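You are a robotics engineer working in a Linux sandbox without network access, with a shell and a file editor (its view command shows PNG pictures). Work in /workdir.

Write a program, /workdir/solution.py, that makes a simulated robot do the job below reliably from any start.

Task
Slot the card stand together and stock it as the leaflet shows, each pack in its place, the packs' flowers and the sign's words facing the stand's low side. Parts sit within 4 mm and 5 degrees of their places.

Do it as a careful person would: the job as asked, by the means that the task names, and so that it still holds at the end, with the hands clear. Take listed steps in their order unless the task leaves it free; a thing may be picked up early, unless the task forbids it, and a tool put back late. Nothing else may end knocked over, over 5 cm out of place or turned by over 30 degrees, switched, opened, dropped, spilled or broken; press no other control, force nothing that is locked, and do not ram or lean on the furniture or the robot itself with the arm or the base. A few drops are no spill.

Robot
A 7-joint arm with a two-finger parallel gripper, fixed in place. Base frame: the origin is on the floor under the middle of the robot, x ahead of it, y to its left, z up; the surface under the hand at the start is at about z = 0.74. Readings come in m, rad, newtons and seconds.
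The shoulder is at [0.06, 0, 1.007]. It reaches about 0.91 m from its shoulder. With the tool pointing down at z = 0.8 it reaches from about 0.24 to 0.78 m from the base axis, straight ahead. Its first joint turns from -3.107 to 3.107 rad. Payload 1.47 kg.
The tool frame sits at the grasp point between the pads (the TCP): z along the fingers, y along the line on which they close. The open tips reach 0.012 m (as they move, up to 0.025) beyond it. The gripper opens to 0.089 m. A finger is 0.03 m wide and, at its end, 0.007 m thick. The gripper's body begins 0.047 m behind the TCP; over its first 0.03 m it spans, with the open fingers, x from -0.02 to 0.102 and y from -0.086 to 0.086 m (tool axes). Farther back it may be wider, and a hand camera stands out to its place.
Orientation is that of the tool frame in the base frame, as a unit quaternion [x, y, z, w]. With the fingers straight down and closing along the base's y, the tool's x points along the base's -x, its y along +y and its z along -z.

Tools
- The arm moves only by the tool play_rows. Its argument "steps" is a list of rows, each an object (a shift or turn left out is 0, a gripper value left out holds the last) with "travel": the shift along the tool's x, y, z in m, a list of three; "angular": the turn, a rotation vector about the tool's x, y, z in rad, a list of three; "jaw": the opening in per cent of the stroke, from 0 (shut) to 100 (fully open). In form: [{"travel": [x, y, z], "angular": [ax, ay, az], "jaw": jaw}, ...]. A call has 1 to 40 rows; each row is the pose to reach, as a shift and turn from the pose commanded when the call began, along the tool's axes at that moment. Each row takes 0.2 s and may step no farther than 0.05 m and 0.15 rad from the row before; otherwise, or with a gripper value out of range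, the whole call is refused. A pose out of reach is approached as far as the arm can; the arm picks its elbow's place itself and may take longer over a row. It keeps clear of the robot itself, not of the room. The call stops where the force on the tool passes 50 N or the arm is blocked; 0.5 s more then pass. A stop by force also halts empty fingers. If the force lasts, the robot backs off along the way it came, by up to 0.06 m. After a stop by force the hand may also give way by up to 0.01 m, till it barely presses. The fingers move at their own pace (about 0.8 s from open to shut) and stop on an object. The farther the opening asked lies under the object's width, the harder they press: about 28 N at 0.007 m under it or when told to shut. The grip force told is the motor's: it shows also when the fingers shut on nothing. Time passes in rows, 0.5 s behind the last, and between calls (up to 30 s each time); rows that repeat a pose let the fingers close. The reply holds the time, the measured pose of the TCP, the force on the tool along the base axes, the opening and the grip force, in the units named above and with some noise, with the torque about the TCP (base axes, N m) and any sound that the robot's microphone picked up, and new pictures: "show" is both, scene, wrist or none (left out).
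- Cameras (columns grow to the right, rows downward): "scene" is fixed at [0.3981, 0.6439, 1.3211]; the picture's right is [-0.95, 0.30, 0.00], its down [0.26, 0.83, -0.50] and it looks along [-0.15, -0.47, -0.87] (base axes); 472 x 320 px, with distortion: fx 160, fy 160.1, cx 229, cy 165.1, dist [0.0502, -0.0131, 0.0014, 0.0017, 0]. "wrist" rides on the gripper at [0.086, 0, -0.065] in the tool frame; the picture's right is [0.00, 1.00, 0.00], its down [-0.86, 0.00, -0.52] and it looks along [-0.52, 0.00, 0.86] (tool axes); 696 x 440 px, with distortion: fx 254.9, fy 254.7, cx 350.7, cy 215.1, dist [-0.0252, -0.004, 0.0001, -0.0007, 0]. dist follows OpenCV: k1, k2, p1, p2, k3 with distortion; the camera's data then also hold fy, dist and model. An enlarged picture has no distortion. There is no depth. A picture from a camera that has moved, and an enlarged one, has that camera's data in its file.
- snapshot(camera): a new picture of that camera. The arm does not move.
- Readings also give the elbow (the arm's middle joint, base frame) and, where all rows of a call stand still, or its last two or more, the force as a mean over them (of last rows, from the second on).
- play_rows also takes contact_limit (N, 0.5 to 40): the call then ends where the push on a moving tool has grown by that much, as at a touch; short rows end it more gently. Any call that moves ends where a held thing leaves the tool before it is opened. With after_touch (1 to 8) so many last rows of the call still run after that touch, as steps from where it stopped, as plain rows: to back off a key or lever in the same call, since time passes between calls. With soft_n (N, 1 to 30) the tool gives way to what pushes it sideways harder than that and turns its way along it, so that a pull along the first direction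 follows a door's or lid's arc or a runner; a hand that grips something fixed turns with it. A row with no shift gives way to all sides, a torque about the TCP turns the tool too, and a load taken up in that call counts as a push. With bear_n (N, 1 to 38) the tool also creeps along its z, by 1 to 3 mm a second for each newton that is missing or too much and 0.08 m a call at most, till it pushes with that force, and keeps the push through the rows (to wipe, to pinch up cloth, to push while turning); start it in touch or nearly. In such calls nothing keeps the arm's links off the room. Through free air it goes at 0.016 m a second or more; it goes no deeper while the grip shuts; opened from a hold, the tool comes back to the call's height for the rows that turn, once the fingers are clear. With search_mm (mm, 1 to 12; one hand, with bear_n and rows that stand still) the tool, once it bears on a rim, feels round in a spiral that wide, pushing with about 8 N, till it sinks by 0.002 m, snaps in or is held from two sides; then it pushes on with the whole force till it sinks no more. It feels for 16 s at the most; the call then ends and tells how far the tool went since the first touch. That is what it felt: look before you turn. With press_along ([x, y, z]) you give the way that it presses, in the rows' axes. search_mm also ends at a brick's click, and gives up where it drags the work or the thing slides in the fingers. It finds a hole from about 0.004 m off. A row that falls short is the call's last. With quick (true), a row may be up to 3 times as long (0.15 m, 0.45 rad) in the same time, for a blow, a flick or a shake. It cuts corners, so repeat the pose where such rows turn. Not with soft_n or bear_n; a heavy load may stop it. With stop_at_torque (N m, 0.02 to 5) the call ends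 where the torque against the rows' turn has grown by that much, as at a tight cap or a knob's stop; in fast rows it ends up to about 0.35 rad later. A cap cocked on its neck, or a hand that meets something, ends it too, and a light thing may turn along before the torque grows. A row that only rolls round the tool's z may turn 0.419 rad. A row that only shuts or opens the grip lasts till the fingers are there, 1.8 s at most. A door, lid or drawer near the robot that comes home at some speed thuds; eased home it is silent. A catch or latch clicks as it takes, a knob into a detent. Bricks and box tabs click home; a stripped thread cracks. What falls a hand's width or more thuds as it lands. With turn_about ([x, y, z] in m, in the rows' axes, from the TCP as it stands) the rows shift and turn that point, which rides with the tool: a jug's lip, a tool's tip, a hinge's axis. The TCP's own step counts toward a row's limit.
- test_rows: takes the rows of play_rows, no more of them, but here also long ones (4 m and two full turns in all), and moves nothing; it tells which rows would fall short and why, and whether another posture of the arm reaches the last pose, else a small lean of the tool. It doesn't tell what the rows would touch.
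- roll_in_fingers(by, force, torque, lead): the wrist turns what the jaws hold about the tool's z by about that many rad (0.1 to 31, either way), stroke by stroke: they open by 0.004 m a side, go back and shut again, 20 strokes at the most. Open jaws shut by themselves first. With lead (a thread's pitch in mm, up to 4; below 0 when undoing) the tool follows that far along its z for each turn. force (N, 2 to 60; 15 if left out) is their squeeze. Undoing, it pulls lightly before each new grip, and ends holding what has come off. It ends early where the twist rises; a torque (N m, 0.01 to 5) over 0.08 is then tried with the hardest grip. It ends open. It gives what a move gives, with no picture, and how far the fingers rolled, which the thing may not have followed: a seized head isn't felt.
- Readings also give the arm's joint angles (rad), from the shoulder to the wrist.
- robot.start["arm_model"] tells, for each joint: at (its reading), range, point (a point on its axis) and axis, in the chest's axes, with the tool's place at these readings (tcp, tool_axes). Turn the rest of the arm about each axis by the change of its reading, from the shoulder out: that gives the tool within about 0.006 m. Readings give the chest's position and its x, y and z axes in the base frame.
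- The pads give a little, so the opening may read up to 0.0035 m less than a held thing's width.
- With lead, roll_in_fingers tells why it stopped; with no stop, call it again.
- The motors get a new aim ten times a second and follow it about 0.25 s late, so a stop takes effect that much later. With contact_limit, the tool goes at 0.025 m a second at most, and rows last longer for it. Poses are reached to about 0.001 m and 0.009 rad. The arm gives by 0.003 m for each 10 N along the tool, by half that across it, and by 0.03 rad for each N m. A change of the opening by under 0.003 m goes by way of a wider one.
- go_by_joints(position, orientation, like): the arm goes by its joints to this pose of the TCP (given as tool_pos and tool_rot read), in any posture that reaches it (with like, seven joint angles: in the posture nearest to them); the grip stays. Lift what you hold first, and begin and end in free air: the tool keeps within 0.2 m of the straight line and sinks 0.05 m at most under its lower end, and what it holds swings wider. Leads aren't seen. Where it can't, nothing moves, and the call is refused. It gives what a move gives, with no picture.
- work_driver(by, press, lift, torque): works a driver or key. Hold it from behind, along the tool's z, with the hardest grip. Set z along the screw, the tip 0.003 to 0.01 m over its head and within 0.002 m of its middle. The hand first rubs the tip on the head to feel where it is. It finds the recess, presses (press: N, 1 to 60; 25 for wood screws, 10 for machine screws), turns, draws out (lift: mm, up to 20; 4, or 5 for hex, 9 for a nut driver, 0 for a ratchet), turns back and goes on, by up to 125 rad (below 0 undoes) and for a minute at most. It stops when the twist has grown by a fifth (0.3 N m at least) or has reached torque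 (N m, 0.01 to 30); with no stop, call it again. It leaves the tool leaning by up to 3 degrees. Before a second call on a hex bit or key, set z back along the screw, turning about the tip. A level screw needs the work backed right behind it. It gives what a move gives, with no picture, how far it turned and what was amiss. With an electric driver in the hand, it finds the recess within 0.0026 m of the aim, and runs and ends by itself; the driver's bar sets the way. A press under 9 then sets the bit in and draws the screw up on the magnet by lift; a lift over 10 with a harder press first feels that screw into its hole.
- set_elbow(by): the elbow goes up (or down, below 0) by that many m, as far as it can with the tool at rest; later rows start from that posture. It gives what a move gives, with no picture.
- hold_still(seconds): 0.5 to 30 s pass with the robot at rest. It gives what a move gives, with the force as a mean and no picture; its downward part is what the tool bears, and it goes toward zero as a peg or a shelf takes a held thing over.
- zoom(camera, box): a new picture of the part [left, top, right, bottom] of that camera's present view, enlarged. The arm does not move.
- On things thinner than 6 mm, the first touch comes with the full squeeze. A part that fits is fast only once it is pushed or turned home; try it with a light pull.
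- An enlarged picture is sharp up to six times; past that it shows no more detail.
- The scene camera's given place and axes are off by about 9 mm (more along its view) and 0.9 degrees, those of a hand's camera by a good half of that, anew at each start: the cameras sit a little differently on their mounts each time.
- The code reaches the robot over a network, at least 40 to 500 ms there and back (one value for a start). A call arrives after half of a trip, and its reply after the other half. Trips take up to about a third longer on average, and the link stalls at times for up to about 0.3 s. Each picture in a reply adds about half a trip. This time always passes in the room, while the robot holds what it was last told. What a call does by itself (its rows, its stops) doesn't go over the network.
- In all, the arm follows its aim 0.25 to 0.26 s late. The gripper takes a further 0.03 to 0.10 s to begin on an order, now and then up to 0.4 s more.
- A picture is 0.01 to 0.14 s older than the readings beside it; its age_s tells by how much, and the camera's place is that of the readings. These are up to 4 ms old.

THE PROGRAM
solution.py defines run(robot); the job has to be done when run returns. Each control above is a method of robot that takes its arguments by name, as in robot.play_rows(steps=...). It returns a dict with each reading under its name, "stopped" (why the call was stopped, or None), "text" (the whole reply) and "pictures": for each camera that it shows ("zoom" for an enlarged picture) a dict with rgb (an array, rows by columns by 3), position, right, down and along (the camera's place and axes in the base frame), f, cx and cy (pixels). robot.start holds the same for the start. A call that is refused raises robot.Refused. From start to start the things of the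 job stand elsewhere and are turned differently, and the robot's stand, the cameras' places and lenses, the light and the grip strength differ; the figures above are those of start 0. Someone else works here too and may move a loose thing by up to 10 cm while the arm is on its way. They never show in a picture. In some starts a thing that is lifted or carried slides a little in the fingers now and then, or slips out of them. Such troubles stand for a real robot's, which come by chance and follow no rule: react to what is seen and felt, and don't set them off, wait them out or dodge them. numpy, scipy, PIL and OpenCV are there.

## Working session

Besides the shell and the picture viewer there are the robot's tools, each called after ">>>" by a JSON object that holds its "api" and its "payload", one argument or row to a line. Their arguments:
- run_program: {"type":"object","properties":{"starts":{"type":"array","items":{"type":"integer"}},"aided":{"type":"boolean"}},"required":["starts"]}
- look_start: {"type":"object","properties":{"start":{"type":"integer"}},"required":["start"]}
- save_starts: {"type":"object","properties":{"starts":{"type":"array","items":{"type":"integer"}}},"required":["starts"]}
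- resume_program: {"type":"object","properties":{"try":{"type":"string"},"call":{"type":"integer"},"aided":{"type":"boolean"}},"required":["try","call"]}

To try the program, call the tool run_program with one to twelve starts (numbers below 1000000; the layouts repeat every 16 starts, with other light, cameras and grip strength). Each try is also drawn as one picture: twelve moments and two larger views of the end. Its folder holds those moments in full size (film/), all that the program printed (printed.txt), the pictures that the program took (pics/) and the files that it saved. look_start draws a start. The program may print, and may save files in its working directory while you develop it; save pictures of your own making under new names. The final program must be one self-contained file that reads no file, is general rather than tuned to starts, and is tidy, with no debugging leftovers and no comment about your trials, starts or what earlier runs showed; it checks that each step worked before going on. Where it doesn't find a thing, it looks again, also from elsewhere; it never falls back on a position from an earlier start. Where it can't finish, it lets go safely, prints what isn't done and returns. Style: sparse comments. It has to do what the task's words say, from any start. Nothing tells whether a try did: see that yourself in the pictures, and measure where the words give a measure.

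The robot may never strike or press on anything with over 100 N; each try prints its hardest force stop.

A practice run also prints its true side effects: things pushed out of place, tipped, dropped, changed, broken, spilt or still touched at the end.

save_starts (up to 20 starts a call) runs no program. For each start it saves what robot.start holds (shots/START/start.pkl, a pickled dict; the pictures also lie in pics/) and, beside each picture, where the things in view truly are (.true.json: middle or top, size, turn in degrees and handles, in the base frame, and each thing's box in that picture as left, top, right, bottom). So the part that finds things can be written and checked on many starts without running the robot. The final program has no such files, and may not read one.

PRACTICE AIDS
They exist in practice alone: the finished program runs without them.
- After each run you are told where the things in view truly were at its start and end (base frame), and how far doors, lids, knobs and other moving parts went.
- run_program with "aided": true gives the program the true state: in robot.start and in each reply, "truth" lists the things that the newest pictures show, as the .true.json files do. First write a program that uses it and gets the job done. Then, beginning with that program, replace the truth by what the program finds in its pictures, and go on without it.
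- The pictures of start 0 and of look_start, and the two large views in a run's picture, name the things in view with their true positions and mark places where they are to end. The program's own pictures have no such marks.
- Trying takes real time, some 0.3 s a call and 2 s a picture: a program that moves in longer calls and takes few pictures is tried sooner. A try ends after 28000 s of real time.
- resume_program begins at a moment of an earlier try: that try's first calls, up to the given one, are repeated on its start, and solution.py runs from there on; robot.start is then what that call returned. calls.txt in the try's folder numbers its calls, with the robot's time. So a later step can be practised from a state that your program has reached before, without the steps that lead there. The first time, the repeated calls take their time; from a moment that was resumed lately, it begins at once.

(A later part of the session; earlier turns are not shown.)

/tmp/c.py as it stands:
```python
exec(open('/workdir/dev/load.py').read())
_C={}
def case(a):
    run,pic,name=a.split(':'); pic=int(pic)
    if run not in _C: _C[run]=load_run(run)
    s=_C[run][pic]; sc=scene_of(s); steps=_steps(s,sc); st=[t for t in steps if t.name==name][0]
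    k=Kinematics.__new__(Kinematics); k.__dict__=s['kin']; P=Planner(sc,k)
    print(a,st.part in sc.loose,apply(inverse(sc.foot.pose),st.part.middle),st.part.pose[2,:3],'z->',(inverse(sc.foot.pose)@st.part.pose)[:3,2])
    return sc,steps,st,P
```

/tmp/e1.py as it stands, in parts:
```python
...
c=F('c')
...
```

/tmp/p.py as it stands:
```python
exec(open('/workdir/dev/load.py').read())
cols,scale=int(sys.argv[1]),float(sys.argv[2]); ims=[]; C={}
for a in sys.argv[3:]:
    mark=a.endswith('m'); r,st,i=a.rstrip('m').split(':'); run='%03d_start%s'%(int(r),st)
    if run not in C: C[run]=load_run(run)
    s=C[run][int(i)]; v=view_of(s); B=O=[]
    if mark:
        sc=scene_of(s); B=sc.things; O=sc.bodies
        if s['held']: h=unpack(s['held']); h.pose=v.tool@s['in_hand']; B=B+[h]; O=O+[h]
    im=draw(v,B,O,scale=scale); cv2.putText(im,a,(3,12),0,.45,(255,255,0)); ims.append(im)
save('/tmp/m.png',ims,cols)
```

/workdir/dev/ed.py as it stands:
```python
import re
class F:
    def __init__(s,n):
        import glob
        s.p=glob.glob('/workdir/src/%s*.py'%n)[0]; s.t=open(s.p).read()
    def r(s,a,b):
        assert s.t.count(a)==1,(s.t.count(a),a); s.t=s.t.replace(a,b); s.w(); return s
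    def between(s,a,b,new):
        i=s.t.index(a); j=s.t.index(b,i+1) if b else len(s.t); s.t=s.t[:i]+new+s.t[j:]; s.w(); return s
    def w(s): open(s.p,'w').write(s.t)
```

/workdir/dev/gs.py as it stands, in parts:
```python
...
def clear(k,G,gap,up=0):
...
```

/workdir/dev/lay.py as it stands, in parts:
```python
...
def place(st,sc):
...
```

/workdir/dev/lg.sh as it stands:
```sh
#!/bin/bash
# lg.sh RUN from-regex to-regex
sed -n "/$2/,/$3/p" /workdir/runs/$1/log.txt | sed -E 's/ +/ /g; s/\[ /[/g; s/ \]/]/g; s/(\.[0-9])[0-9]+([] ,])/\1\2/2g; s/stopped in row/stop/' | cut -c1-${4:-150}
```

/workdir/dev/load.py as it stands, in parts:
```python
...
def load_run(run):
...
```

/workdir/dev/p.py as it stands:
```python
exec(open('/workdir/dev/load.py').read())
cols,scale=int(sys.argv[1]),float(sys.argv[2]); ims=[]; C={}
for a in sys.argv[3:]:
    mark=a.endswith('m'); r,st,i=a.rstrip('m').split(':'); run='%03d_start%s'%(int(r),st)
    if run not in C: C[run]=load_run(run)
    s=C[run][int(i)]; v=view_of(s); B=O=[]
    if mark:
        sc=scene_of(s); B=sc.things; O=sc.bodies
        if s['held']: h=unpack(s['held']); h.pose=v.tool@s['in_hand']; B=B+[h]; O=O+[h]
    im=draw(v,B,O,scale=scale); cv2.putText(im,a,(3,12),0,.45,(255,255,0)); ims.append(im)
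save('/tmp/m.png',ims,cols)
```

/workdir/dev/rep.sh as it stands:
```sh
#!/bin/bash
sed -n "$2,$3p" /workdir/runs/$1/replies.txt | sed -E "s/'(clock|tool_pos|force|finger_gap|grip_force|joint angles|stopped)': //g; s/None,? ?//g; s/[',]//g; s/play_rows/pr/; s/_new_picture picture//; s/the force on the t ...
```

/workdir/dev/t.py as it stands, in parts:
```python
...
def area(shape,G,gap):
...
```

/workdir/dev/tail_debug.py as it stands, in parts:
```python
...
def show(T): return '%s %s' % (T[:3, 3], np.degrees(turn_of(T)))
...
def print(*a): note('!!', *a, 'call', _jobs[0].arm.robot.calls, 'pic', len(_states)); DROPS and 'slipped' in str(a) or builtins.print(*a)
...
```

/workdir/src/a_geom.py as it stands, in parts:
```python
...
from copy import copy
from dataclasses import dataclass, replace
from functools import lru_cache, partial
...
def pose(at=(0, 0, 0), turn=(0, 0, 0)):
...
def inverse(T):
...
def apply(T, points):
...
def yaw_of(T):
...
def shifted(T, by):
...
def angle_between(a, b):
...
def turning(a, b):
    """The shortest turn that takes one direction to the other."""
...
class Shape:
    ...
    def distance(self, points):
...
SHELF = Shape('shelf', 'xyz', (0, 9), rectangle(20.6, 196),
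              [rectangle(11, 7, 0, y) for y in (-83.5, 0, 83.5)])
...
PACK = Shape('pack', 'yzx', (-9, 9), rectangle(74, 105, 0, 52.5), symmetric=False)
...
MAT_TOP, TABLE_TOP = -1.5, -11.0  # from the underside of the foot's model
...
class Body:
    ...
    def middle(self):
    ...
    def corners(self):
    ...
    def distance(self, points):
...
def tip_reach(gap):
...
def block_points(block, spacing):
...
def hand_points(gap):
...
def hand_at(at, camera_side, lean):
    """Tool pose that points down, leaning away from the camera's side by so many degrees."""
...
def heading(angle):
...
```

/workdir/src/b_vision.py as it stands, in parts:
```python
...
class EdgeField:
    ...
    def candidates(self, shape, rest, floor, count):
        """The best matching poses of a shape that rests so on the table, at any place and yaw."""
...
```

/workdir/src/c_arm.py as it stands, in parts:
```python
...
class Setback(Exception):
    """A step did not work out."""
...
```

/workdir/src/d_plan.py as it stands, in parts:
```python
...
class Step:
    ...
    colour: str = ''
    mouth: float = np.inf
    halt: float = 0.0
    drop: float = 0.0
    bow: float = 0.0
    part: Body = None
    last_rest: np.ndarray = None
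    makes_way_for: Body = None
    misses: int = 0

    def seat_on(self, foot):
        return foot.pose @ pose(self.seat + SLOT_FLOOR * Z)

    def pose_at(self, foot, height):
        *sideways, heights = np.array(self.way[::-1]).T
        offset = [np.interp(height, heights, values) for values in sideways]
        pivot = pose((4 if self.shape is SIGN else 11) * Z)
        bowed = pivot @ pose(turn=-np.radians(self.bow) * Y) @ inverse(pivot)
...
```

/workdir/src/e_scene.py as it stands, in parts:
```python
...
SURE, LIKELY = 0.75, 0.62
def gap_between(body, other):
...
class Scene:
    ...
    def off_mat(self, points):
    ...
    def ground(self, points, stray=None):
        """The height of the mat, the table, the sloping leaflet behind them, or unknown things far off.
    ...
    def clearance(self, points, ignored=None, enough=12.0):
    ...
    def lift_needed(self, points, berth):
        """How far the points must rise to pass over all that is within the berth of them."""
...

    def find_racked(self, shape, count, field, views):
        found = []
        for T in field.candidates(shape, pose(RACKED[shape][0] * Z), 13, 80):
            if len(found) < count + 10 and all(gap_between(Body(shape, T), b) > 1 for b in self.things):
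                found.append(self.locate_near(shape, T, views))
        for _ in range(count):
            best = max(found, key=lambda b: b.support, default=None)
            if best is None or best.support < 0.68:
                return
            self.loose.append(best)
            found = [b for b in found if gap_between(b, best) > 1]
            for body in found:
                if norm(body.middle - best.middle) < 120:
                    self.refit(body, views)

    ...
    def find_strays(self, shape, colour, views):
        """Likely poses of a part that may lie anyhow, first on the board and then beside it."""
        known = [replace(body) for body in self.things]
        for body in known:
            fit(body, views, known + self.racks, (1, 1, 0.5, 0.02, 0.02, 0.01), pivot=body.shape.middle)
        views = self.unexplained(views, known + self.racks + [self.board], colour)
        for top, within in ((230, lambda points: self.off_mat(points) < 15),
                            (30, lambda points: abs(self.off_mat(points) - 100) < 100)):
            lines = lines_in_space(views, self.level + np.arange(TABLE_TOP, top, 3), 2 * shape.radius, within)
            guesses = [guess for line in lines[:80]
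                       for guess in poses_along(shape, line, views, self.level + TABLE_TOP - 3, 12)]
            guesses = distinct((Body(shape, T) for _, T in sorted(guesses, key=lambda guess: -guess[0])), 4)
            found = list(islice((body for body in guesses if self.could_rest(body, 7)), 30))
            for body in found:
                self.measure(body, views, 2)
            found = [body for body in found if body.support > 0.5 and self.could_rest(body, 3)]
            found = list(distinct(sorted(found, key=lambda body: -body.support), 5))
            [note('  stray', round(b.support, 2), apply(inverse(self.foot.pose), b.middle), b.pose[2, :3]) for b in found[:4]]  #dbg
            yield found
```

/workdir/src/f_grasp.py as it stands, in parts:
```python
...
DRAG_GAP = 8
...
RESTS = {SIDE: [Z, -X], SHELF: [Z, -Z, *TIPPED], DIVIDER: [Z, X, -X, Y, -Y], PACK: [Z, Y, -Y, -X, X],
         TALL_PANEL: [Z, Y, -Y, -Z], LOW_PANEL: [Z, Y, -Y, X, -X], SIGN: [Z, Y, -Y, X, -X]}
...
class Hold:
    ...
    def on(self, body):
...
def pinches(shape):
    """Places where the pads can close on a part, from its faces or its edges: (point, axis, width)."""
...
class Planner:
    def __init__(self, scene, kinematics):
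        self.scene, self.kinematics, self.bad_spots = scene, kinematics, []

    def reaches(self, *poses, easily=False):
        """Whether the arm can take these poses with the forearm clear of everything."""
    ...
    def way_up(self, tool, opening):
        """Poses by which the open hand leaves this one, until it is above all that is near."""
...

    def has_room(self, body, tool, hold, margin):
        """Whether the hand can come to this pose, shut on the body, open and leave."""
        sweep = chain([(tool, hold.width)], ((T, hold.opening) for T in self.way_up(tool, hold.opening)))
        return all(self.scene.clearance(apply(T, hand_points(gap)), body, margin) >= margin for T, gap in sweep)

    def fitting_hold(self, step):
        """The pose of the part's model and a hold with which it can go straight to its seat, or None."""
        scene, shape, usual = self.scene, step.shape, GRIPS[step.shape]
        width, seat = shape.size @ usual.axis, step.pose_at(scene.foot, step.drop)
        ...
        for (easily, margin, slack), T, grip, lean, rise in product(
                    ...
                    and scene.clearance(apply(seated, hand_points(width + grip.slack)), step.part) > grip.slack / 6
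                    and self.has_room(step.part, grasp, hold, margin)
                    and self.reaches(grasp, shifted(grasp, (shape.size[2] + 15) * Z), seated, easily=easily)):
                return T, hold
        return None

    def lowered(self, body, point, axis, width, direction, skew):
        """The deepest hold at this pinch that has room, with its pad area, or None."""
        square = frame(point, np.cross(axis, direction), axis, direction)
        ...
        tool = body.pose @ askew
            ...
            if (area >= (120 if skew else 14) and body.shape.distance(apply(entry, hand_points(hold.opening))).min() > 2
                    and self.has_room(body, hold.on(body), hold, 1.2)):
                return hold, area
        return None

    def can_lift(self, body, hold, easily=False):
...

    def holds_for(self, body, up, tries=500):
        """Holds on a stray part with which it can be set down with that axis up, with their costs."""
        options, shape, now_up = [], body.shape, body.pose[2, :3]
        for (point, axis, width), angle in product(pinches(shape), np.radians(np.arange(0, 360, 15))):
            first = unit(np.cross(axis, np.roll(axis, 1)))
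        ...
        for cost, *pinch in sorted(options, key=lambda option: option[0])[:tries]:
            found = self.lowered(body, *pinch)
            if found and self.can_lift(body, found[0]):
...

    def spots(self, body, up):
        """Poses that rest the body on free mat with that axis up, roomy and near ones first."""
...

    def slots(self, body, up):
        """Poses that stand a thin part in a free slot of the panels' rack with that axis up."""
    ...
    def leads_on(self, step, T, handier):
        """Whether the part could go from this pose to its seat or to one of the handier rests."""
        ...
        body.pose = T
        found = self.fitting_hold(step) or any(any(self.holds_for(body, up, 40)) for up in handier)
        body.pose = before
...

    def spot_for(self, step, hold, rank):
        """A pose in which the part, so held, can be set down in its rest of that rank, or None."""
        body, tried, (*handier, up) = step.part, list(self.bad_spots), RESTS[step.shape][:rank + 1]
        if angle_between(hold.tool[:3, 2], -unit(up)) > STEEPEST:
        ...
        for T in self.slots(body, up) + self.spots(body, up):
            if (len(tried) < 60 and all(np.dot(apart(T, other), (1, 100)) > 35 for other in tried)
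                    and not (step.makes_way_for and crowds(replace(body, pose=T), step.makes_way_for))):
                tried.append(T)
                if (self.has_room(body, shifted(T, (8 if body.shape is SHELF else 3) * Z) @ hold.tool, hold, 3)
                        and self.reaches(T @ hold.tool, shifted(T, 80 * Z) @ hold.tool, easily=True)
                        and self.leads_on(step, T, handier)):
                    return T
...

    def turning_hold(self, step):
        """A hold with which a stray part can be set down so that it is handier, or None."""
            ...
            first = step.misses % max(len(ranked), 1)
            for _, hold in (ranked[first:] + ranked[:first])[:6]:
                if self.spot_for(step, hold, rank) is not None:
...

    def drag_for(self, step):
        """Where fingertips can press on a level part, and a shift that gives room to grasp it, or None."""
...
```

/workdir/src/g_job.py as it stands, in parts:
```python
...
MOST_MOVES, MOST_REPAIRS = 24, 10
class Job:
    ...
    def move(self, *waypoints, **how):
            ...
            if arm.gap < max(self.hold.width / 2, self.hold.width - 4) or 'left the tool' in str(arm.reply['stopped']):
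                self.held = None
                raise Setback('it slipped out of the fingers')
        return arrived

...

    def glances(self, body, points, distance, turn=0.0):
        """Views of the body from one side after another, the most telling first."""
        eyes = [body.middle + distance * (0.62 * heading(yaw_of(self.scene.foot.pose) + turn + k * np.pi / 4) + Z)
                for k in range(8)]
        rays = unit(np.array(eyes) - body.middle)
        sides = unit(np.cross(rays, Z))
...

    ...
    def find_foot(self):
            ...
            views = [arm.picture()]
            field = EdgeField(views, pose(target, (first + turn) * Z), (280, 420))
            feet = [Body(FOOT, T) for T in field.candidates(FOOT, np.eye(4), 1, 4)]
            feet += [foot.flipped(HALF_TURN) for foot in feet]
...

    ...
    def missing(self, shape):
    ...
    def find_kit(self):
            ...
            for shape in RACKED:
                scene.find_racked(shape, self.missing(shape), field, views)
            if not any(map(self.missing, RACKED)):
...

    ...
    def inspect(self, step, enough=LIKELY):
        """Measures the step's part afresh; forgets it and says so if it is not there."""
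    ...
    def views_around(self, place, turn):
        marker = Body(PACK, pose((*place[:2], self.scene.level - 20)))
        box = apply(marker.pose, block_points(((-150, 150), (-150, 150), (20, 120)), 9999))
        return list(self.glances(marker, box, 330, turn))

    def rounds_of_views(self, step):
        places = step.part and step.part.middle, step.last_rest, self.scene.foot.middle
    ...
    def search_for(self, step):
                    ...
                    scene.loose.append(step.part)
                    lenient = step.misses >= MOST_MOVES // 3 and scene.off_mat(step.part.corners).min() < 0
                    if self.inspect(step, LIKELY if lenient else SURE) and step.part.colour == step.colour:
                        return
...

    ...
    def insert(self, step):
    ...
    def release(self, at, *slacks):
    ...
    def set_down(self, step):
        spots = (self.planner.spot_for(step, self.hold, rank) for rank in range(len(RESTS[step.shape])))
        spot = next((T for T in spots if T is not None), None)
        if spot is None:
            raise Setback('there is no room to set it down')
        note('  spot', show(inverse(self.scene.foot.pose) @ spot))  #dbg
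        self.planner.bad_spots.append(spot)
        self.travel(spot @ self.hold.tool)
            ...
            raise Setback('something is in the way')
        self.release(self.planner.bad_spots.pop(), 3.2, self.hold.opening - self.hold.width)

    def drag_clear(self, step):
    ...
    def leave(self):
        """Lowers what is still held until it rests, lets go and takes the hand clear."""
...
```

```bash
cd /workdir && python3 dev/p.py 3 0.62 23:81:111 23:84:361 23:86:259 23:86:466 23:92:208 23:92:393 && python3 - <<'EOF'
exec(open('/workdir/dev/load.py').read())
for run,a,b,name in (('023_start92',205,250,'divider'),('023_start92',390,420,'orange'),('023_start86',148,260,'low panel')):
    S=load_run(run); seen={}
    for i in range(a,b):
        s=S[i]; F=s['foot'][1]
        for t in s['truth'] or []:
            if name in t['name']: seen.setdefault(tuple((apply(inverse(F),np.array(t['centre'])*1000)/4).round()*4)+(t.get('tilt'),),[]).append(i)
    print(run,name,{k:(len(v),v[0]) for k,v in seen.items()})
EOF
```

```text
023_start92 divider {(-28.0, 0.0, 72.0, 0): (45, 205), (-0.0, 0.0, 104.0, 0): (45, 205), (-36.0, -112.0, 28.0, 19): (8, 205), (-36.0, -112.0, 24.0, 19): (37, 213)}
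023_start92 orange {}
023_start86 low panel {(124.0, 8.0, 12.0, 65): (112, 148)}
```

View /tmp/m.png

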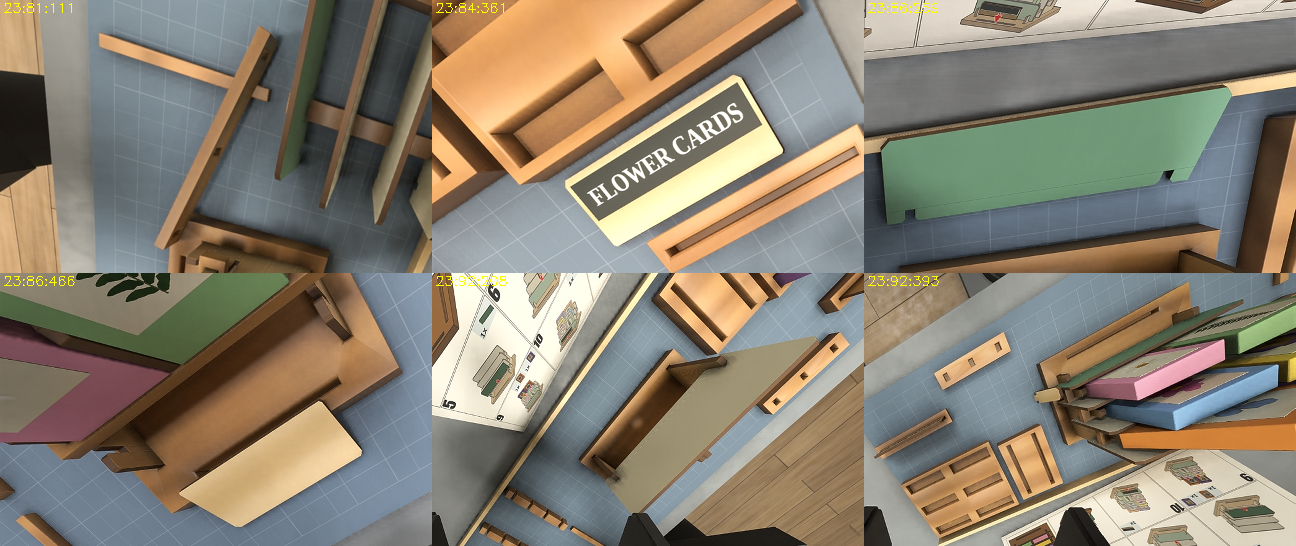

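```bash
cd /workdir && F='hues\|  *foot\| board\|elbow\|gap '; dev/lg.sh 023_start92 'pic 205$' 'pic 253$' 90 | grep -v "$F" | tr '\n' ';' | sed 's/seen \([0-9.]*\) [^;]*;/\1/g' | cut -c1-1500; echo; echo; dev/lg.sh 023_start92 'pic 390$' 'pic 591$' 90 | grep -v "$F" | tr '\n' ';' | sed 's/seen \([0-9.]*\) [^;]*;/\1/g; s/\.[0-9]\+\([] ]\)\([^[0-9]*[-0-9]\)/&/g' | cut -c1-2600; echo; dev/lg.sh 023_start92 'SKIPPED orange' 'pic 729$' 90 | grep -v "$F";  dev/lg.sh 023_start84 '^review pack' 'zzz' 100 | grep -A22 -B8 '^back divider' | grep -v "$F"; python3 dev/p.py 4 0.46 23:92:391 23:92:392 23:92:394 23:92:395 23:92:206m 23:92:207m 23:92:209m 23:92:210m
```

```text
!! back divider: it slipped out of the fingers call 673 pic 205; stray 0.54 [50.7 -41.9 24.6] [0.9 -0.2 0.0]; stray 0.54 [54.7 14.3 26.0] [0.9 0.1 -0.]; stray 0.51 [54.4 36.1 26.0] [1. 0.0 -0.]; stray 0.51 [52.8 -39.4 25.2] [-0.9 -0.2 -0.0]; 0.58 0.54 0.46 0.46 0.1 0.3 0.29 stray 0.66 [213.2 -260.2 1.5] [-0.8 -0.5 0.0]; stray 0.6 [196.39 -19.0 -3.7] [0.4 -0.9 0.0]; stray 0.57 [180.6 23.8 3.7] [0.8 0.4 0.1]; stray 0.55 [181.6 23.9 1.2] [0.8 0.5 0.0]; 0.66 0.61 0.57 0.58 0.45 0.45 0.54 0.54 stray 0.55 [44.8 58.3 31.6] [-0.0 0.9 -0.4]; stray 0.54 [43.5 59.2 26.4] [-0.0 0.9 0.4]; stray 0.53 [56.6 76.1 22.8] [-1. -0.0 0.]; 0.31 0.31 0.25 0.15 0.21 0.21 stray 0.93 [-34.9 -112.7 26.7] [0. -0.3 0.9]; 0.96 0.97 0.97orient divider [0.976, 0.9, 0.5, 0.5];!! back divider: the hand cannot get hold of it call 820 pic 253;


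!! orange pack: it slipped out of the fingers call 1303 pic 390; stray 0.72 [229.5 -242.0 26.8] [0.3 0.9 -0.0]; stray 0.7 [235.19 -242.5 23.1] [-0.5 -0.8 0.0]; stray 0.7 [237.22 -243.0 30.] [-0.3 -0.9 0.0]; stray 0.69 [220.8 -245.5 25.6] [0.0 -1. 0.0]; 0.51 0.6 0.58 0.54 0.59 0.67 stray 0.51 [43.5 -15.9 103.7] [-0.0 1. 0.0]; stray 0.5 [43.07 4.5 104.2] [-0.0 1. -0.]; 0.36 0.27 0.24 0.35 0.31 0.25 stray 0.52 [-243.4 -307.5 6.5] [-0.9 -0.2 0.0]; 0.55 0.41 0.41 stray 0.7 [235.59 -242.7 22.4] [0.5 0.8 0.]; stray 0.68 [233.0 -242.4 24.4] [0.4 0.9 0.]; stray 0.66 [235.0 -241.6 25.7] [0.0 1. -0.]; stray 0.64 [246.7 -243.7 2.3] [-1. -0.0 0.0]; 0.86 0.61 0.67 0.77 0.6 0.68 0.54 stray 0.61 [157.8 26.2 45.9] [0.4 0.8 0.1]; stray 0.54 [153.8 73.3 42.7] [0.4 -0.8 -0.0]; stray 0.54 [154.2 63.0 50.5] [-0.4 -0.0 -0.8]; stray 0.54 [154.7 59.5 44.6] [0.4 0.8 0.0]; 0.28 0.17 0.31 0.28 0.3 0.33 stray 0.73 [227.8 -240.1 28.4] [0.3 -0.9 0.0]; stray 0.63 [203.4 86.4 39.5] [0.3 0.0 -0.9]; stray 0.61 [232.6 -241.2 26.3] [0.5 -0.8 -0.0]; stray 0.59 [194.8 86.3 42.2] [0.1 -0.0 -0.9]; 0.58 0.62 0.55 0.5 0.3 0.14 0.22 stray 0.59 [63.3 -53.3 110.7] [0.7 0.7 -0.0]; stray 0.59 [61.5 -51.9 104.1] [-0.7 0.6 0.]; stray 0.54 [61.3 31.3 69.8] [0.6 -0.7 0.0]; stray 0.53 [66.6 -47.7 111.5] [0.7 -0.6 -0.]; 0.43 0.5 0.49 0.47 0.6 0.5 0.51 0.49 stray 0.68 [259.5 -227.6 25.3] [0.5 0.8 0.0]; stray 0.62 [251.2 -222.8 29.7] [0.2 0.9 -0.]; 0.63 0.66 0.78 0.64 0.59 stray 0.6 [60.26 -41.4 142.1] [0.3 0.0 -0.9]; stray 0.59 [132.3 -24.8 61.4] [-0.4 0.9 0.0]; stray 0.55 [130.3 -15.9 62.3] [0.4 -0.9 0.0]; stray 0.55 [134.9 -27.3 55.6] [-0.3 0.9 -0.0]; 0.23 0.31 0.29 0.24 0.28 0.32 stray 0.71 [251.8 -232.8 27.1] [-0.3 -0.9 -0.]; stray 0.66 [240.9 -230.3 28.7] [0.2 -0.9 0.0]; stray 0.61 [271.1 -233.1 15.3] [-0.9 0.2 -0.0]; stray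 0.55 [220.0 -223.2 44.7] [0.2 -0.0 -0.9]; 0.72 0.63 0.75 0.65 0.63!! orange pack: it was not found call 1626 pic 495; stray 0.63 [64.1 21.5 47.1] [-0.6 -0.7 0.]; stray 0.61 [63.4 14.4 47.9] [0.6 -0.7 0.0]; stray 0.61 [64.4 -5.5 48.5] [0.6 -0.7 -0.0]; stray 0.6 [63.61 25.9 48.2] [0.6 -0.7 0.0]; 0.49 0.53 0.46 0.42 0.5 0.48 0.4 stray 0.64 [100.3 -38.3 41.7] [-0.1 -0.9 -0.0]; stray 0.59 [100.1 -17.0 38.5] [0.1 -0.9 0.]; stray 0.53 [71.2 26.2 119.9] [-0.4 -0.8 -0.0]; stray 0.51 [128. -11.4 51.8] [-0.5 -0.8 -0.]; 0.57 0.37 0.39 0.39 0.42 0.31 stray 0.7 [275.61 -230.2 11.1] [-0.9 0.3 0.0]; stray 0.69 [270.0 -226.2 20.3] [0.7 -0.6 -0.0]; stray 0.68 [277.8 -229.7 7.5] [0.9 0.2 0.0]; stray 0.67 [262.1 -225.4 18.7] [0.8 -0.5 -0.0]; 0.41 0.44 0.49 0.58 0.57 0.56 0.59 stray 0.69 [50.3 -44.8 106.

!! SKIPPED orange pack call 2289 pic 712
review side 0.52 [4.8 2.1 12.5] [0.3 -0.5 0.0] 
review side 0.47 [5.5 -0.8 1.1] [1.0 -0.7 -3.5] 
review tall panel 0.39 [-7.4 2.6 5.0] [-0.0 5.4 -1.1] 
review tall panel 0.52 [-4.4 7.7 -8.7] [-0.0 0.2 -0.0] 
review tall panel 0.47 [1.6 -3.2 2.7] [0.0 0.0 0.0] 
review low panel 0.29 [1.5 3.9 -1.0] [1.5 -4.7 -1.8] 
review divider 0.13 [-11.9 -0.6 -7.7] [0.1 0.4 0.5] 
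review pack 0.47 [2.6 3.7 -2.8] [0.1 -0.2 -2.3] 0.043478260869565216
review pack 0.28 [1.3 -1.7 -2.1] [1.5 0.4 -1.1] 0.13953488372093023
review pack 0.46 [-1.0 -0.3 2.7] [-2.4 -0.7 -0.5] 0.9565217391304348
review pack 0.43 [-0.6 -9.0 1.8] [-0.1 0.3 0.4] 0.4318181818181818
review pack 0.32 [-9.2 1.6 -9.4] [-0.1 0.0 -0.0] 0.7272727272727273
front tall panel 5818.4 call 2303
 seen 0.42 [2.9 10.4 6.3] [1.1 5.1 -1.0]
 seen 0.16 [-7.5 12.1 5.1] [-2.3 9.1 1.1]
 seen 0.31 [-0.5 -4.8 6.4] [0.3 -3.1 -2.8]
 stray 0.71 [54.0 0.5 82.3] [0.9 -0. 0.3]
 stray 0.68 [57.5 -1.1 73.8] [0.8 -0. -0.4]
 stray 0.62 [57.8 -2.9 70.9] [0.9 -0. -0.4]
 stray 0.62 [56.7 -0.8 52.3] [0.8 0.0 -0.5]
 seen 0.86 [24.7 -1.4 44.6] [-100.5 -1.2 -147.2]
 seen 0.77 [24.6 -1.4 44.7] [-100.3 -1.4 -147.5]
 seen 0.75 [24.6 -1.3 44.6] [-100.3 -1.3 -147.5]
 seen 0.81 [21.3 0.3 22.8] [-103.3 -1.7 -145.8]
orient tall panel [0.811, 0.8, 0.6, 0.6]
 scoop [0. 11.5 4.18] [40. 0. -0.]
 hold False 4 29 [0. 111.88 72.9] [69.2 69.2 -69.2] lean 52
!! front tall panel: the fingers did not close on it as planned call 2357 pic 729
review tall panel 0.98 [0.5 -0.1 -0.7] [-0. -0.0 -0.0] 
review low panel 0.95 [0.4 -0.3 -0.4] [0.0 -0.0 0.0] 
review divider 0.86 [0.0 1.6 0.1] [6.6 0.2 -0.9] 
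review pack 0.93 [2.8 -1.8 -0.8] [-0.2 -0.4 0.1] 1.0
review pack 0.92 [2.2 -0.5 -0.8] [-0.0 -0.2 -0.4] 1.0
review pack 0.92 [1.0 -1.0 -0.8] [0.0 -0.2 -0.0] 1.0
review pack 0.93 [0.0 0.4 -0.8] [-0.0 0.6 0.2] 1.25
review pack 0.89 [0.6 -2.5 -0.9] [0.0 0.2 -0.1] 1.25
back divider 2206.5 call 1055
 seen 0.86 [-0.3 1.2 0.4] [6.6 0.4 -0.6]
 seen 0.9 [-0.3 1.31 0.4] [6.5 0.4 -0.7]
 seen 0.9 [-0.26 1.2 0.3] [6.5 0.3 -0.8]
orient divider [0.916, 0.9, 0.5, 0.5]
!! back divider: the hand cannot get hold of it call 1065 pic 317
 seen 0.84 [-0.4 0.9 0.5] [6.1 0.1 -0.3]
 seen 0.8 [-0.48 0.9 0.6] [6.1 0.1 -0.3]
 seen 0.85 [-0.4 1.3 0.8] [6.2 0.1 -0.3]
orient divider [0.865, 0.8, 0.5, 0.5]
!! back divider: the hand cannot get hold of it call 1077 pic 321
 seen 0.81 [0.1 1.1 0.8] [6.2 0.1 -0.0]
```

View /tmp/m.png

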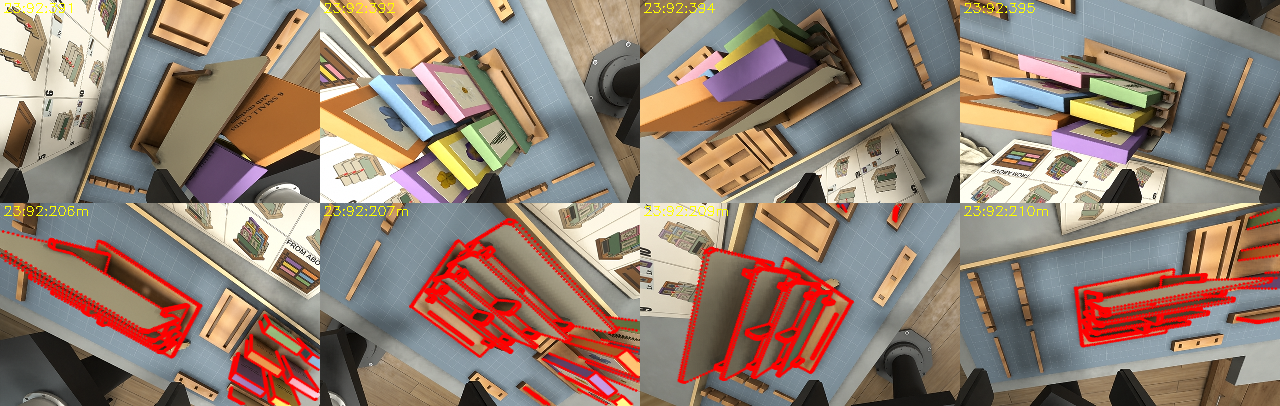

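```bash
cd /workdir && cat > /tmp/e.py <<'EOF'
import sys; sys.path.insert(0,'/workdir/dev')
from ed import F
f=F('f')
f.r("self.scene, self.kinematics, self.bad_spots = scene, kinematics, []","self.scene, self.kinematics = scene, kinematics")
f.r('''    def holds_for(self, body, up, tries=500):''','''    def open_pinches(self, body):
        """Those pinches that have room for a fingertip on either side."""
        for point, axis, width in pinches(body.shape):
            tips = apply(body.pose, point + np.outer((1, -1), axis) * (width / 2 + 8))
            if self.scene.clearance(tips + 0.4 * np.ptp(body.shape.span) * Z, body) > 0:
                yield point, axis, width

    def holds_for(self, body, up, tries=500):''')
f.r("in product(pinches(shape), np.radians","in product(self.open_pinches(body), np.radians")
f.between("            found = self.lowered(body, *pinch)","    def spots(",'''            hold, area = self.lowered(body, *pinch)
            if (hold and (apply(hold.tool, hand_points(hold.opening)) @ up).min() > (shape.corners @ up).min() - 1
                    and self.can_lift(body, hold)):
                yield cost - 0.5 * np.log(min(area, 300)) - 0.5 * self.can_lift(body, hold, True), hold

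''')
f.r('''"""The deepest hold at this pinch that has room, with its pad area, or None."""''','''"""The deepest hold at this pinch that has room, or None, and its pad area."""''')
f.r('''                return hold, area
        return None
''','''                return hold, area
        return None, 0
''')
f.r("any(any(self.holds_for(body, up, 40)) for up in handier)","any(any(self.holds_for(body, up, 60)) for up in handier)")
f.r("list(self.bad_spots), RESTS","list(step.used_spots), RESTS")
f.r("len(tried) < 60 and","len(tried) < 90 and")
f.r("and self.leads_on(step, T, handier)):","and (body.shape is SHELF or self.leads_on(step, T, handier))):")
f.r("(ranked[first:] + ranked[:first])[:6]","(ranked[first:] + ranked[:first])[:6 if rank else 20]")
f.between("    def drag_for(",None,'''    def presses(self, body):
        """Poses in which the fingertips rest on the middle of a part."""
        above = apply(body.pose, body.shape.centroid) + 40 * Z
        for lean, swing in product((0, 25), (0, 1.57, -1.57, 2.8)):
            tool = hand_at(above, heading(yaw_of(self.scene.board.pose) + swing), lean) @ pose(-tip_reach(DRAG_GAP) * Z)
            for _ in range(5):
                tool = shifted(tool, -body.distance(apply(tool, hand_points(DRAG_GAP))).min() * Z)
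            yield tool

    def drag_for(self, step):
        """Where to press on a part that lies about flat, and a shift that gives room to grasp it, or None."""
        scene, body = self.scene, step.part
        if abs(body.pose[2, :3] @ body.shape.basis[2]) < 0.8 or body.middle[2] > scene.level + 35:
            return None
        presses = list(self.presses(body))
        for length, k in product((18, 35, 60, 100, 140), range(8)):
            side = heading(yaw_of(scene.board.pose) + k * np.pi / 4)
            way = np.outer(np.arange(length, 0, -6), side)
            if all(scene.clearance(body.points + by + 2.5 * Z, body) > 0 for by in way):
                roomy = next((T for T in presses
                              if all(self.has_room(body, shifted(T, by), DRAG_GAP, DRAG_GAP, 2) for by in [0 * Z, *way[::3]])
                              and self.reaches(T, shifted(T, 80 * Z), shifted(T, way[0]), easily=True)), None)
                if roomy is not None and self.leads_on(step, shifted(body.pose, way[1]), RESTS[step.shape]):
                    return roomy, way[0]
        return None
''')
f.between("    def has_room(","    def fitting_hold(",'''    def has_room(self, body, tool, width, opening, margin):
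        """Whether the hand can come to this pose, shut on the body, open and leave."""
        sweep = chain([(tool, width)], ((T, opening) for T in self.way_up(tool, opening)))
        return all(self.scene.clearance(apply(T, hand_points(gap)), body, margin) >= margin for T, gap in sweep)

''')
f.r("self.has_room(step.part, grasp, hold, margin)","self.has_room(step.part, grasp, width, hold.opening, margin)")
f.r("self.has_room(body, hold.on(body), hold, 1.2)","self.has_room(body, hold.on(body), width, hold.opening, 1.2)")
f.r("""                if (self.has_room(body, shifted(T, (8 if body.shape is SHELF else 3) * Z) @ hold.tool, hold, 3)
                        and self.reaches(T @ hold.tool, shifted(T, 80 * Z) @ hold.tool, easily=True)
""","""                tool, rise = T @ hold.tool, 8 if body.shape is SHELF else 3
                if (self.has_room(body, shifted(tool, rise * Z), hold.width, hold.opening, 3)
                        and self.reaches(tool, shifted(tool, 80 * Z), easily=True)
""")
f.r("and (body.shape is SHELF or self.leads_on(step, T, handier))):","and (falls_flat or self.leads_on(step, T, handier))):")
f.r("""            return None
        for T in self.slots(""","""            return None
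        falls_flat = np.count_nonzero(up) > 1
        for T in self.slots(""")
F('a').r("import dataclass, replace","import dataclass, field, replace")
F('d').r("""    misses: int = 0
""","""    used_spots: list = field(default_factory=list)
    misses: int = 0
""")
g=F('g')
g.r("""        spots = (self.planner.spot_for(step, self.hold, rank) for rank in range(len(RESTS[step.shape])))
        spot = next((T for T in spots if T is not None), None)
        if spot is None:
            raise Setback('there is no room to set it down')
""","""        for rank in range(len(RESTS[step.shape])):
            spot = self.planner.spot_for(step, self.hold, rank)
            if spot is not None:
                break
        else:
            step.used_spots.clear()
            raise Setback('there is no room to set it down')
""")
g.r("self.planner.bad_spots.append(spot)","step.used_spots.append(spot)")
g.r("""        self.release(self.planner.bad_spots.pop(), 3.2, self.hold.opening - self.hold.width)
""","""        if rank == 0:
            step.used_spots.pop()
        self.release(spot, 3.2, self.hold.opening - self.hold.width)
""")
g.r("""                    lenient = step.misses >= MOST_MOVES // 3 and scene.off_mat(step.part.corners).min() < 0
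                    if self.inspect(step, LIKELY if lenient else SURE) and""","""                    if self.inspect(step, SURE) and""")
g.r("""                self.held = None
                raise Setback('it slipped""","""                fall = min(0, self.scene.lift_needed(self.held.points, 0))
                self.held.pose, self.held = shifted(self.held.pose, fall * Z), None
                raise Setback('it slipped""")
g.r("""        marker = Body(PACK, pose((*place[:2], self.scene.level - 20)))
        box = apply(marker.pose, block_points(((-150, 150), (-150, 150), (20, 120)), 9999))
        return list(self.glances(marker, box, 330, turn))
""","""        marker = Body(PACK, pose((*place[:2], self.scene.level - 20)))
        higher = np.clip(place[2] - self.scene.level - 120, 0, 140)
        box = apply(marker.pose, block_points(((-150, 150), (-150, 150), (20, 120 + 1.5 * higher)), 9999))
        return list(self.glances(marker, box, 330, turn, higher))
""")
g.r("def glances(self, body, points, distance, turn=0.0):","def glances(self, body, points, distance, turn=0.0, higher=0.0):")
g.r("""        eyes = [body.middle + distance * (0.62 * heading(yaw_of(self.scene.foot.pose) + turn + k * np.pi / 4) + Z)
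                for k in range(8)]
""","""        angles = yaw_of(self.scene.foot.pose) + turn + np.arange(8) * np.pi / 4
        eyes = [body.middle + 0.62 * distance * heading(angle) + (distance + higher) * Z for angle in angles]
""")
e=F('e')
e.r("for top, within in ((230, lambda","for top, within in ((self.top - self.level + 110, lambda")
e.r("field.candidates(shape","edges.candidates(shape").r("def find_racked(self, shape, count, field, views)","def find_racked(self, shape, count, edges, views)")
g.t=g.t.replace("field = EdgeField","edges = EdgeField").replace("field.candidates","edges.candidates").replace("self.missing(shape), field, views","self.missing(shape), edges, views"); g.w()
EOF
python3 /tmp/e.py; cat > /tmp/h3.py <<'EOF'
exec(open('/tmp/c.py').read())
for a in sys.argv[1:]:
    sc,steps,st,P=case(a); b=st.part; rel=lambda: (apply(inverse(sc.foot.pose),b.middle).round(),b.pose[2,:3].round(1))
    for n in range(6):
        t=time.time()
        if P.fitting_hold(st): print('   FIT'); break
        h=P.turning_hold(st)
        if h:
            lean=round(np.degrees(angle_between(h.on(b)[:3,2],-Z)))
            for r in range(len(RESTS[st.shape])):
                T=P.spot_for(st,h,r)
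                if T is not None: break
            st.used_spots.append(T); b.pose=T; print('   turn',h.width,lean,'scoop'*(h.entry is not None),'rank',r,*rel(),round(time.time()-t),'s')
            if np.count_nonzero(RESTS[st.shape][r])>1: break
            continue
        d=P.drag_for(st)
        if not d: print('   STUCK',round(time.time()-t),'s'); break
        b.pose=shifted(b.pose,d[1]); print('   drag',d[1]@sc.board.pose[:3,:3],round(time.time()-t),'s')
        if min(gap_between(b,o) for o in sc.bodies if o is not b)>3:
            n_=b.pose[:3,:3]@b.shape.basis[2]; b.pose=pose(b.middle)@turning(n_*np.sign(n_[2]),Z)@pose(-b.middle)@b.pose; b.pose=shifted(b.pose,(sc.level+MAT_TOP-b.corners[:,2].min())*Z)
EOF
(python3 /tmp/h3.py '023_start87:255:blue pack' '023_start90:230:middle divider' '023_start83:461:sign' '023_start81:112:back shelf' '023_start84:362:sign' > /tmp/o1 2>&1 &
python3 /tmp/h3.py '023_start86:260:low panel' '023_start86:467:sign' '023_start92:252:back divider' '022_start76:172:sign' '023_start90:469:sign' > /tmp/o2 2>&1; wait); cat /tmp/o1 /tmp/o2; grep -n "did not get there" runs/023_start91/log.txt runs/023_start87/log.txt; dev/lg.sh 023_start91 'pic 144$' 'hold True' 110 | grep 'hold\|spot\|!!\|REF'
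```

```text
023_start87:255:blue pack True [-69.3  167.89   6.12] [1.   0.01 0.  ] z-> [1. 0. 0.]
   turn 74.25 30  rank 0 [-67. 167.  51.] [0. 0. 1.] 1 s
   FIT
023_start90:230:middle divider True [-78.09 148.99   8.  ] [-1.  0.  0.] z-> [1.   0.04 0.  ]
   turn 6 47 scoop rank 0 [-79. 163.  28.] [0. 0. 1.] 2 s
   FIT
023_start83:461:sign True [ 13.64 229.82  66.75] [ 0. -1. -0.] z-> [-0. -1. -0.]
   turn 4 0  rank 2 [ 87. 230.  66.] [ 0. -1.  0.] 7 s
   turn 4 30  rank 0 [ 45. 182.  22.] [0. 0. 1.] 3 s
   FIT
023_start81:112:back shelf True [-50.86 177.33  20.93] [1.   0.07 0.02] z-> [ 0.96 -0.27  0.02]
   turn 9 4  rank 2 [-11. 140.   9.] [0.8 0.  0.6] 11 s
023_start84:362:sign True [ -37.49 -301.08    0.58] [ 1.   -0.    0.01] z-> [ 1.   -0.01  0.01]
   drag [ 0. 60.  0.] 1 s
   turn 46.25 30  rank 1 [ 14. 231.  66.] [0. 1. 0.] 1 s
   turn 4 45  rank 0 [ 14. 281.  24.] [0. 0. 1.] 2 s
   FIT
023_start86:260:low panel True [124.93  10.19  13.33] [0.91 0.   0.42] z-> [0.91 0.   0.42]
   STUCK 15 s
023_start86:467:sign True [-94.31  15.14  11.58] [-0.87 -0.   -0.5 ] z-> [-0.87  0.   -0.5 ]
   drag [-24.75  24.75   0.  ] 5 s
   drag [-12.73  12.73   0.  ] 6 s
   turn 46.25 45  rank 1 [ 11. 329.  65.] [0. 1. 0.] 3 s
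   turn 4 45  rank 0 [ 15. 279.  22.] [0. 0. 1.] 3 s
   FIT
023_start92:252:back divider True [ -34.81 -112.95   27.02] [ 0.   -0.34  0.94] z-> [-0.    0.34  0.94]
   STUCK 3 s
022_start76:172:sign True [  74.25 -190.59    0.42] [-1.  0.  0.] z-> [0.98 0.17 0.  ]
   drag [-12.73  12.73   0.  ] 2 s
   turn 46.25 45  rank 2 [  55. -180.   64.] [ 0. -1.  0.] 4 s
   turn 4 45  rank 0 [-39. 261.  24.] [0. 0. 1.] 3 s
   FIT
023_start90:469:sign True [ -29.31 -260.4     0.45] [-1. -0.  0.] z-> [1.   0.04 0.  ]
   drag [   0. -140.    0.] 6 s
   turn 46.25 30  rank 1 [-115. -371.   64.] [0. 1. 0.] 3 s
   turn 4 30  rank 0 [ -3. 278.  24.] [0. 0. 1.] 4 s
   FIT
runs/023_start91/log.txt:310:!! pink pack: the arm did not get there call 473 pic 154
runs/023_start91/log.txt:313:!! pink pack: the arm did not get there call 477 pic 155
runs/023_start91/log.txt:316:!! pink pack: the arm did not get there call 481 pic 156
runs/023_start91/log.txt:319:!! pink pack: the arm did not get there call 485 pic 157
runs/023_start87/log.txt:773:!! orange pack: the arm did not get there call 1509 pic 392
!! pink pack: it slipped out of the fingers call 432 pic 144
 hold False 74.25 86.2 [3.5 0.1 118.6] [166.3 0. -68.8] lean 30
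 spot [-53.7 -182.55 -1.5] [0. 0. -0.1]
!! pink pack: the arm did not get there call 473 pic 154
 spot [-53.68 -182.1 -1.5] [0. 0. 179.8]
!! pink pack: the arm did not get there call 477 pic 155
 spot [-53.51 -168.2 -1.5] [-0. -0. -135.1]
!! pink pack: the arm did not get there call 481 pic 156
 spot [-39.88 -350.3 -1.5] [0. 0. -0.1]
!! pink pack: the arm did not get there call 485 pic 157
 spot [-53.55 -182.5 -1.5] [0. 0. 89.8]
 hold True 18.0 32.0 [0. 5. 105.5] [127.28 -127.2 0.] lean 0
```

```bash
cd /workdir && dev/rep.sh 023_start91 469 478 330; dev/rep.sh 023_start87 1506 1510 330; cat > /tmp/h5.py <<'EOF'
exec(open('/tmp/c.py').read())
from collections import Counter
def who(sc,pts,b,m):
    r=[o.shape.name+str(apply(inverse(sc.foot.pose),o.middle).round().astype(int)[:2]) for o in sc.bodies if o is not b and o.distance(pts).min()<m]
    return tuple(r+['ground']*bool((pts[:,2]-sc.ground(pts,b)).min()<m))
sc,steps,st,P=case('023_start92:252:back divider'); b=st.part
print([(p.round(),a,w) for p,a,w in P.open_pinches(b)])
hr=P.has_room; log=Counter()
def H(body,tool,w,o,m):
    r=hr(body,tool,w,o,m); log[(w,r,r and P.reaches(tool),() if r else who(sc,apply(tool,hand_points(o)),body,m)[:2])]+=1; return r
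P.has_room=H; print(len(list(P.holds_for(b,Z)))); [print(k) for k in log.most_common(8)]; print([k for k in log.items() if k[0][1]])
sc,steps,st,P=case('023_start86:260:low panel'); b=st.part
for T in P.presses(b): print(show(inverse(sc.foot.pose)@T),P.has_room(b,T,8,8,2),P.reaches(T,shifted(T,80*Z),easily=True),who(sc,apply(T,hand_points(8)),b,2))
for y in (60,100,140): 
    by=sc.board.pose[:3,1]*y; print(y,sc.clearance(b.points+by+2.5*Z,b),P.leads_on(st,shifted(b.pose,by),RESTS[st.shape]))
EOF
python3 /tmp/h5.py
```

```text
469 pr [advance pick] 11 {905.8 [0.551 -0.3022 0.8688] [0.8 0.6 -0.4] 0.086 0.0 [-0.386 0.93 -0.136 0.935 -0.131 1.742 -0.489] } []
470 pr [advance pick set_gap] 2 {907.3 [0.5512 -0.3022 0.8693] [-0.2 -0.9 0.4] 0.073 22.9 [-0.386 0.929 -0.136 0.937 -0.131 1.742 -0.489] } []
471 pr [pick draw_out] 6 {909.1 [0.552 -0.3028 0.8908] [-0.5 -0.1 0.6] 0.073 22.3 [-0.387 0.932 -0.138 0.873 -0.133 1.803 -0.501] } []
472 pr [travel approach] 16 {910.7 [0.5513 -0.3012 0.9658] [0.3 -0.3 0.7] 0.073 22.3 [-0.407 1.077 -0.164 0.394 -0.126 2.129 -0.564] } [out of reach approached as far as the arm can: row 3 (row 3: the arm is stretched; short by 0.023 m and 0.0 rad)]
473 pr [approach swing_over] 4 {911.5 [0.5504 -0.3004 0.9692] [-0.5 -0.4 -1.4] 0.073 22.3 [-0.408 1.093 -0.166 0.356 -0.124 2.152 -0.569] } [out of reach approached as far as the arm can: row 1 (row 1: the arm is stretched; short by 0.032 m and 0.0 rad)]
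474 pr [complete recover] 7 {912.5 [0.5494 -0.3007 0.974] [0.3 -0.8 -1.0] 0.073 22.0 [-0.394 1.038 -0.199 0.443 -0.101 2.115 -0.572] } [out of reach approached as far as the arm can: row 2 (row 2: the arm is stretched; short by 0.006 m and 0.0 rad)]
475 zoom [recover find_stand ] 0 {} []
476 pr [travel approach] 27 {914.1 [0.5478 -0.3001 0.9787] [0.8 0.2 -0.5] 0.073 22.3 [-0.4 1.068 -0.208 0.375 -0.096 2.152 -0.581] } [out of reach approached as far as the arm can: row 1 (row 1: the arm is stretched; short by 0.013 m and 0.0 rad)]
477 pr [approach swing_over] 4 {914.9 [0.5469 -0.2994 0.9837] [0.4 0.0 -0.6] 0.073 21.9 [-0.396 1.052 -0.209 0.391 -0.096 2.152 -0.583] } [out of reach approached as far as the arm can: row 1 (row 1: the arm is stretched; short by 0.028 m and 0.0 rad)]
478 pr [complete recover] 4 {917.1 [0.5447 -0.297 0.9948] [-0.9 -0.1 -1.5] 0.073 21.7 [-0.394 1.035 -0.209 0.387 -0.099 2.166 -0.586] } []
1506 pr [advance pick set_gap] 2 {3723.8 [0.5916 0.34 0.7962] [-0.8 -0.5 2.3] 0.0731 20.4 [0.724 0.976 -0.272 1.059 0.211 1.36 2.909] } []
1507 pr [pick draw_out] 6 {3725.7 [0.5914 0.3398 0.8187] [0.1 0.1 -0.6] 0.0731 20.4 [0.724 0.946 -0.276 1.045 0.206 1.4 2.911] } []
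1508 pr [travel approach] 22 {3728.1 [0.5911 0.3391 0.9704] [0.2 0.8 -0.9] 0.0731 20.4 [0.618 1.063 -0.234 0.375 0.188 1.93 2.962] } [out of reach approached as far as the arm can: row 5 (row 5: the arm is stretched; short by 0.012 m and 0.0 rad)]
1509 pr [approach swing_over] 3 {3729.0 [0.5902 0.339 0.9754] [0.2 0.8 0.3] 0.0731 20.4 [0.621 1.045 -0.23 0.396 0.182 1.927 2.96] } [out of reach approached as far as the arm can: row 1 (row 1: the arm is stretched; short by 0.034 m and 0.0 rad)]
1510 pr [complete recover] 3 {3730.2 [0.5901 0.3388 0.9755] [0.1 -0.3 -0.8] 0.0731 20.6 [0.62 1.044 -0.229 0.396 0.182 1.927 2.962] } []
023_start92:252:back divider True [ -34.81 -112.95   27.02] [ 0.   -0.34  0.94] z-> [-0.    0.34  0.94]
[(array([-0.,  0.,  5.]), array([0., 1., 0.]), 6), (array([ 4.,  0., 16.]), array([0., 1., 0.]), 6), (array([ 4.,  0., 32.]), array([0., 1., 0.]), 6), (array([ 4.,  0., 46.]), array([0., 1., 0.]), 6), (array([ 0.,  0., 46.]), array([1., 0., 0.]), 19.25), (array([-4.,  0., 32.]), array([0., 1., 0.]), 6), (array([ 0.,  0., 32.]), array([1., 0., 0.]), 19.25), (array([-4.,  0., 16.]), array([0., 1., 0.]), 6), (array([ 0.,  0., 16.]), array([1., 0., 0.]), 19.25), (array([0., 0., 5.]), array([0., 1., 0.]), 6), (array([0., 0., 5.]), array([1., 0., 0.]), 10.25), (array([0., 0., 6.]), array([0., 1., 0.]), 6)]
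0
((6, False, False, ('foot[-9  0]', 'side[  0 -84]')), 500)
((6, False, False, ('side[  0 -84]', 'shelf[-26   0]')), 278)
((19.25, False, False, ('side[  0 -84]', 'shelf[-26   0]')), 158)
((19.25, False, False, ('shelf[-26   0]', 'tall panel[-13   0]')), 60)
((19.25, False, False, ('foot[-9  0]', 'side[  0 -84]')), 32)
((19.25, False, False, ('foot[-9  0]', 'tall panel[-13   0]')), 24)
((19.25, False, False, ('shelf[-26   0]', 'shelf[0 0]')), 14)
((19.25, False, False, ('side[  0 -84]', 'shelf[0 0]')), 14)
[]
023_start86:260:low panel True [124.93  10.19  13.33] [0.91 0.   0.42] z-> [0.91 0.   0.42]
[125.15  10.19  46.41] [180.     0.22  -0.  ] True True ()
[125.15  10.19  45.72] [-127.18 -127.38   -0.  ] True True ()
[125.15  10.19  45.73] [ 127.48 -127.08   -0.  ] True True ()
[125.15  10.19  47.68] [ -30.38 -177.42   -0.  ] False True ('shelf[26  0]', 'tall panel[13  0]', 'tall panel[39  0]')
[114.47  10.17  38.64] [-175.7    -0.21  -38.95] False False ('shelf[26  0]', 'tall panel[13  0]', 'tall panel[39  0]')
[125.16  -0.49  48.43] [-113.35 -113.53  -25.13] True True ()
[125.11  20.87  48.39] [ 113.64 -113.28   25.19] True True ()
[135.22   6.64  50.58] [ -26.2  -153.03   -5.81] True False ()
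60 2.8571350694566298 False
100 2.8571350694566298 False
140 -7.163466905116877 True
```

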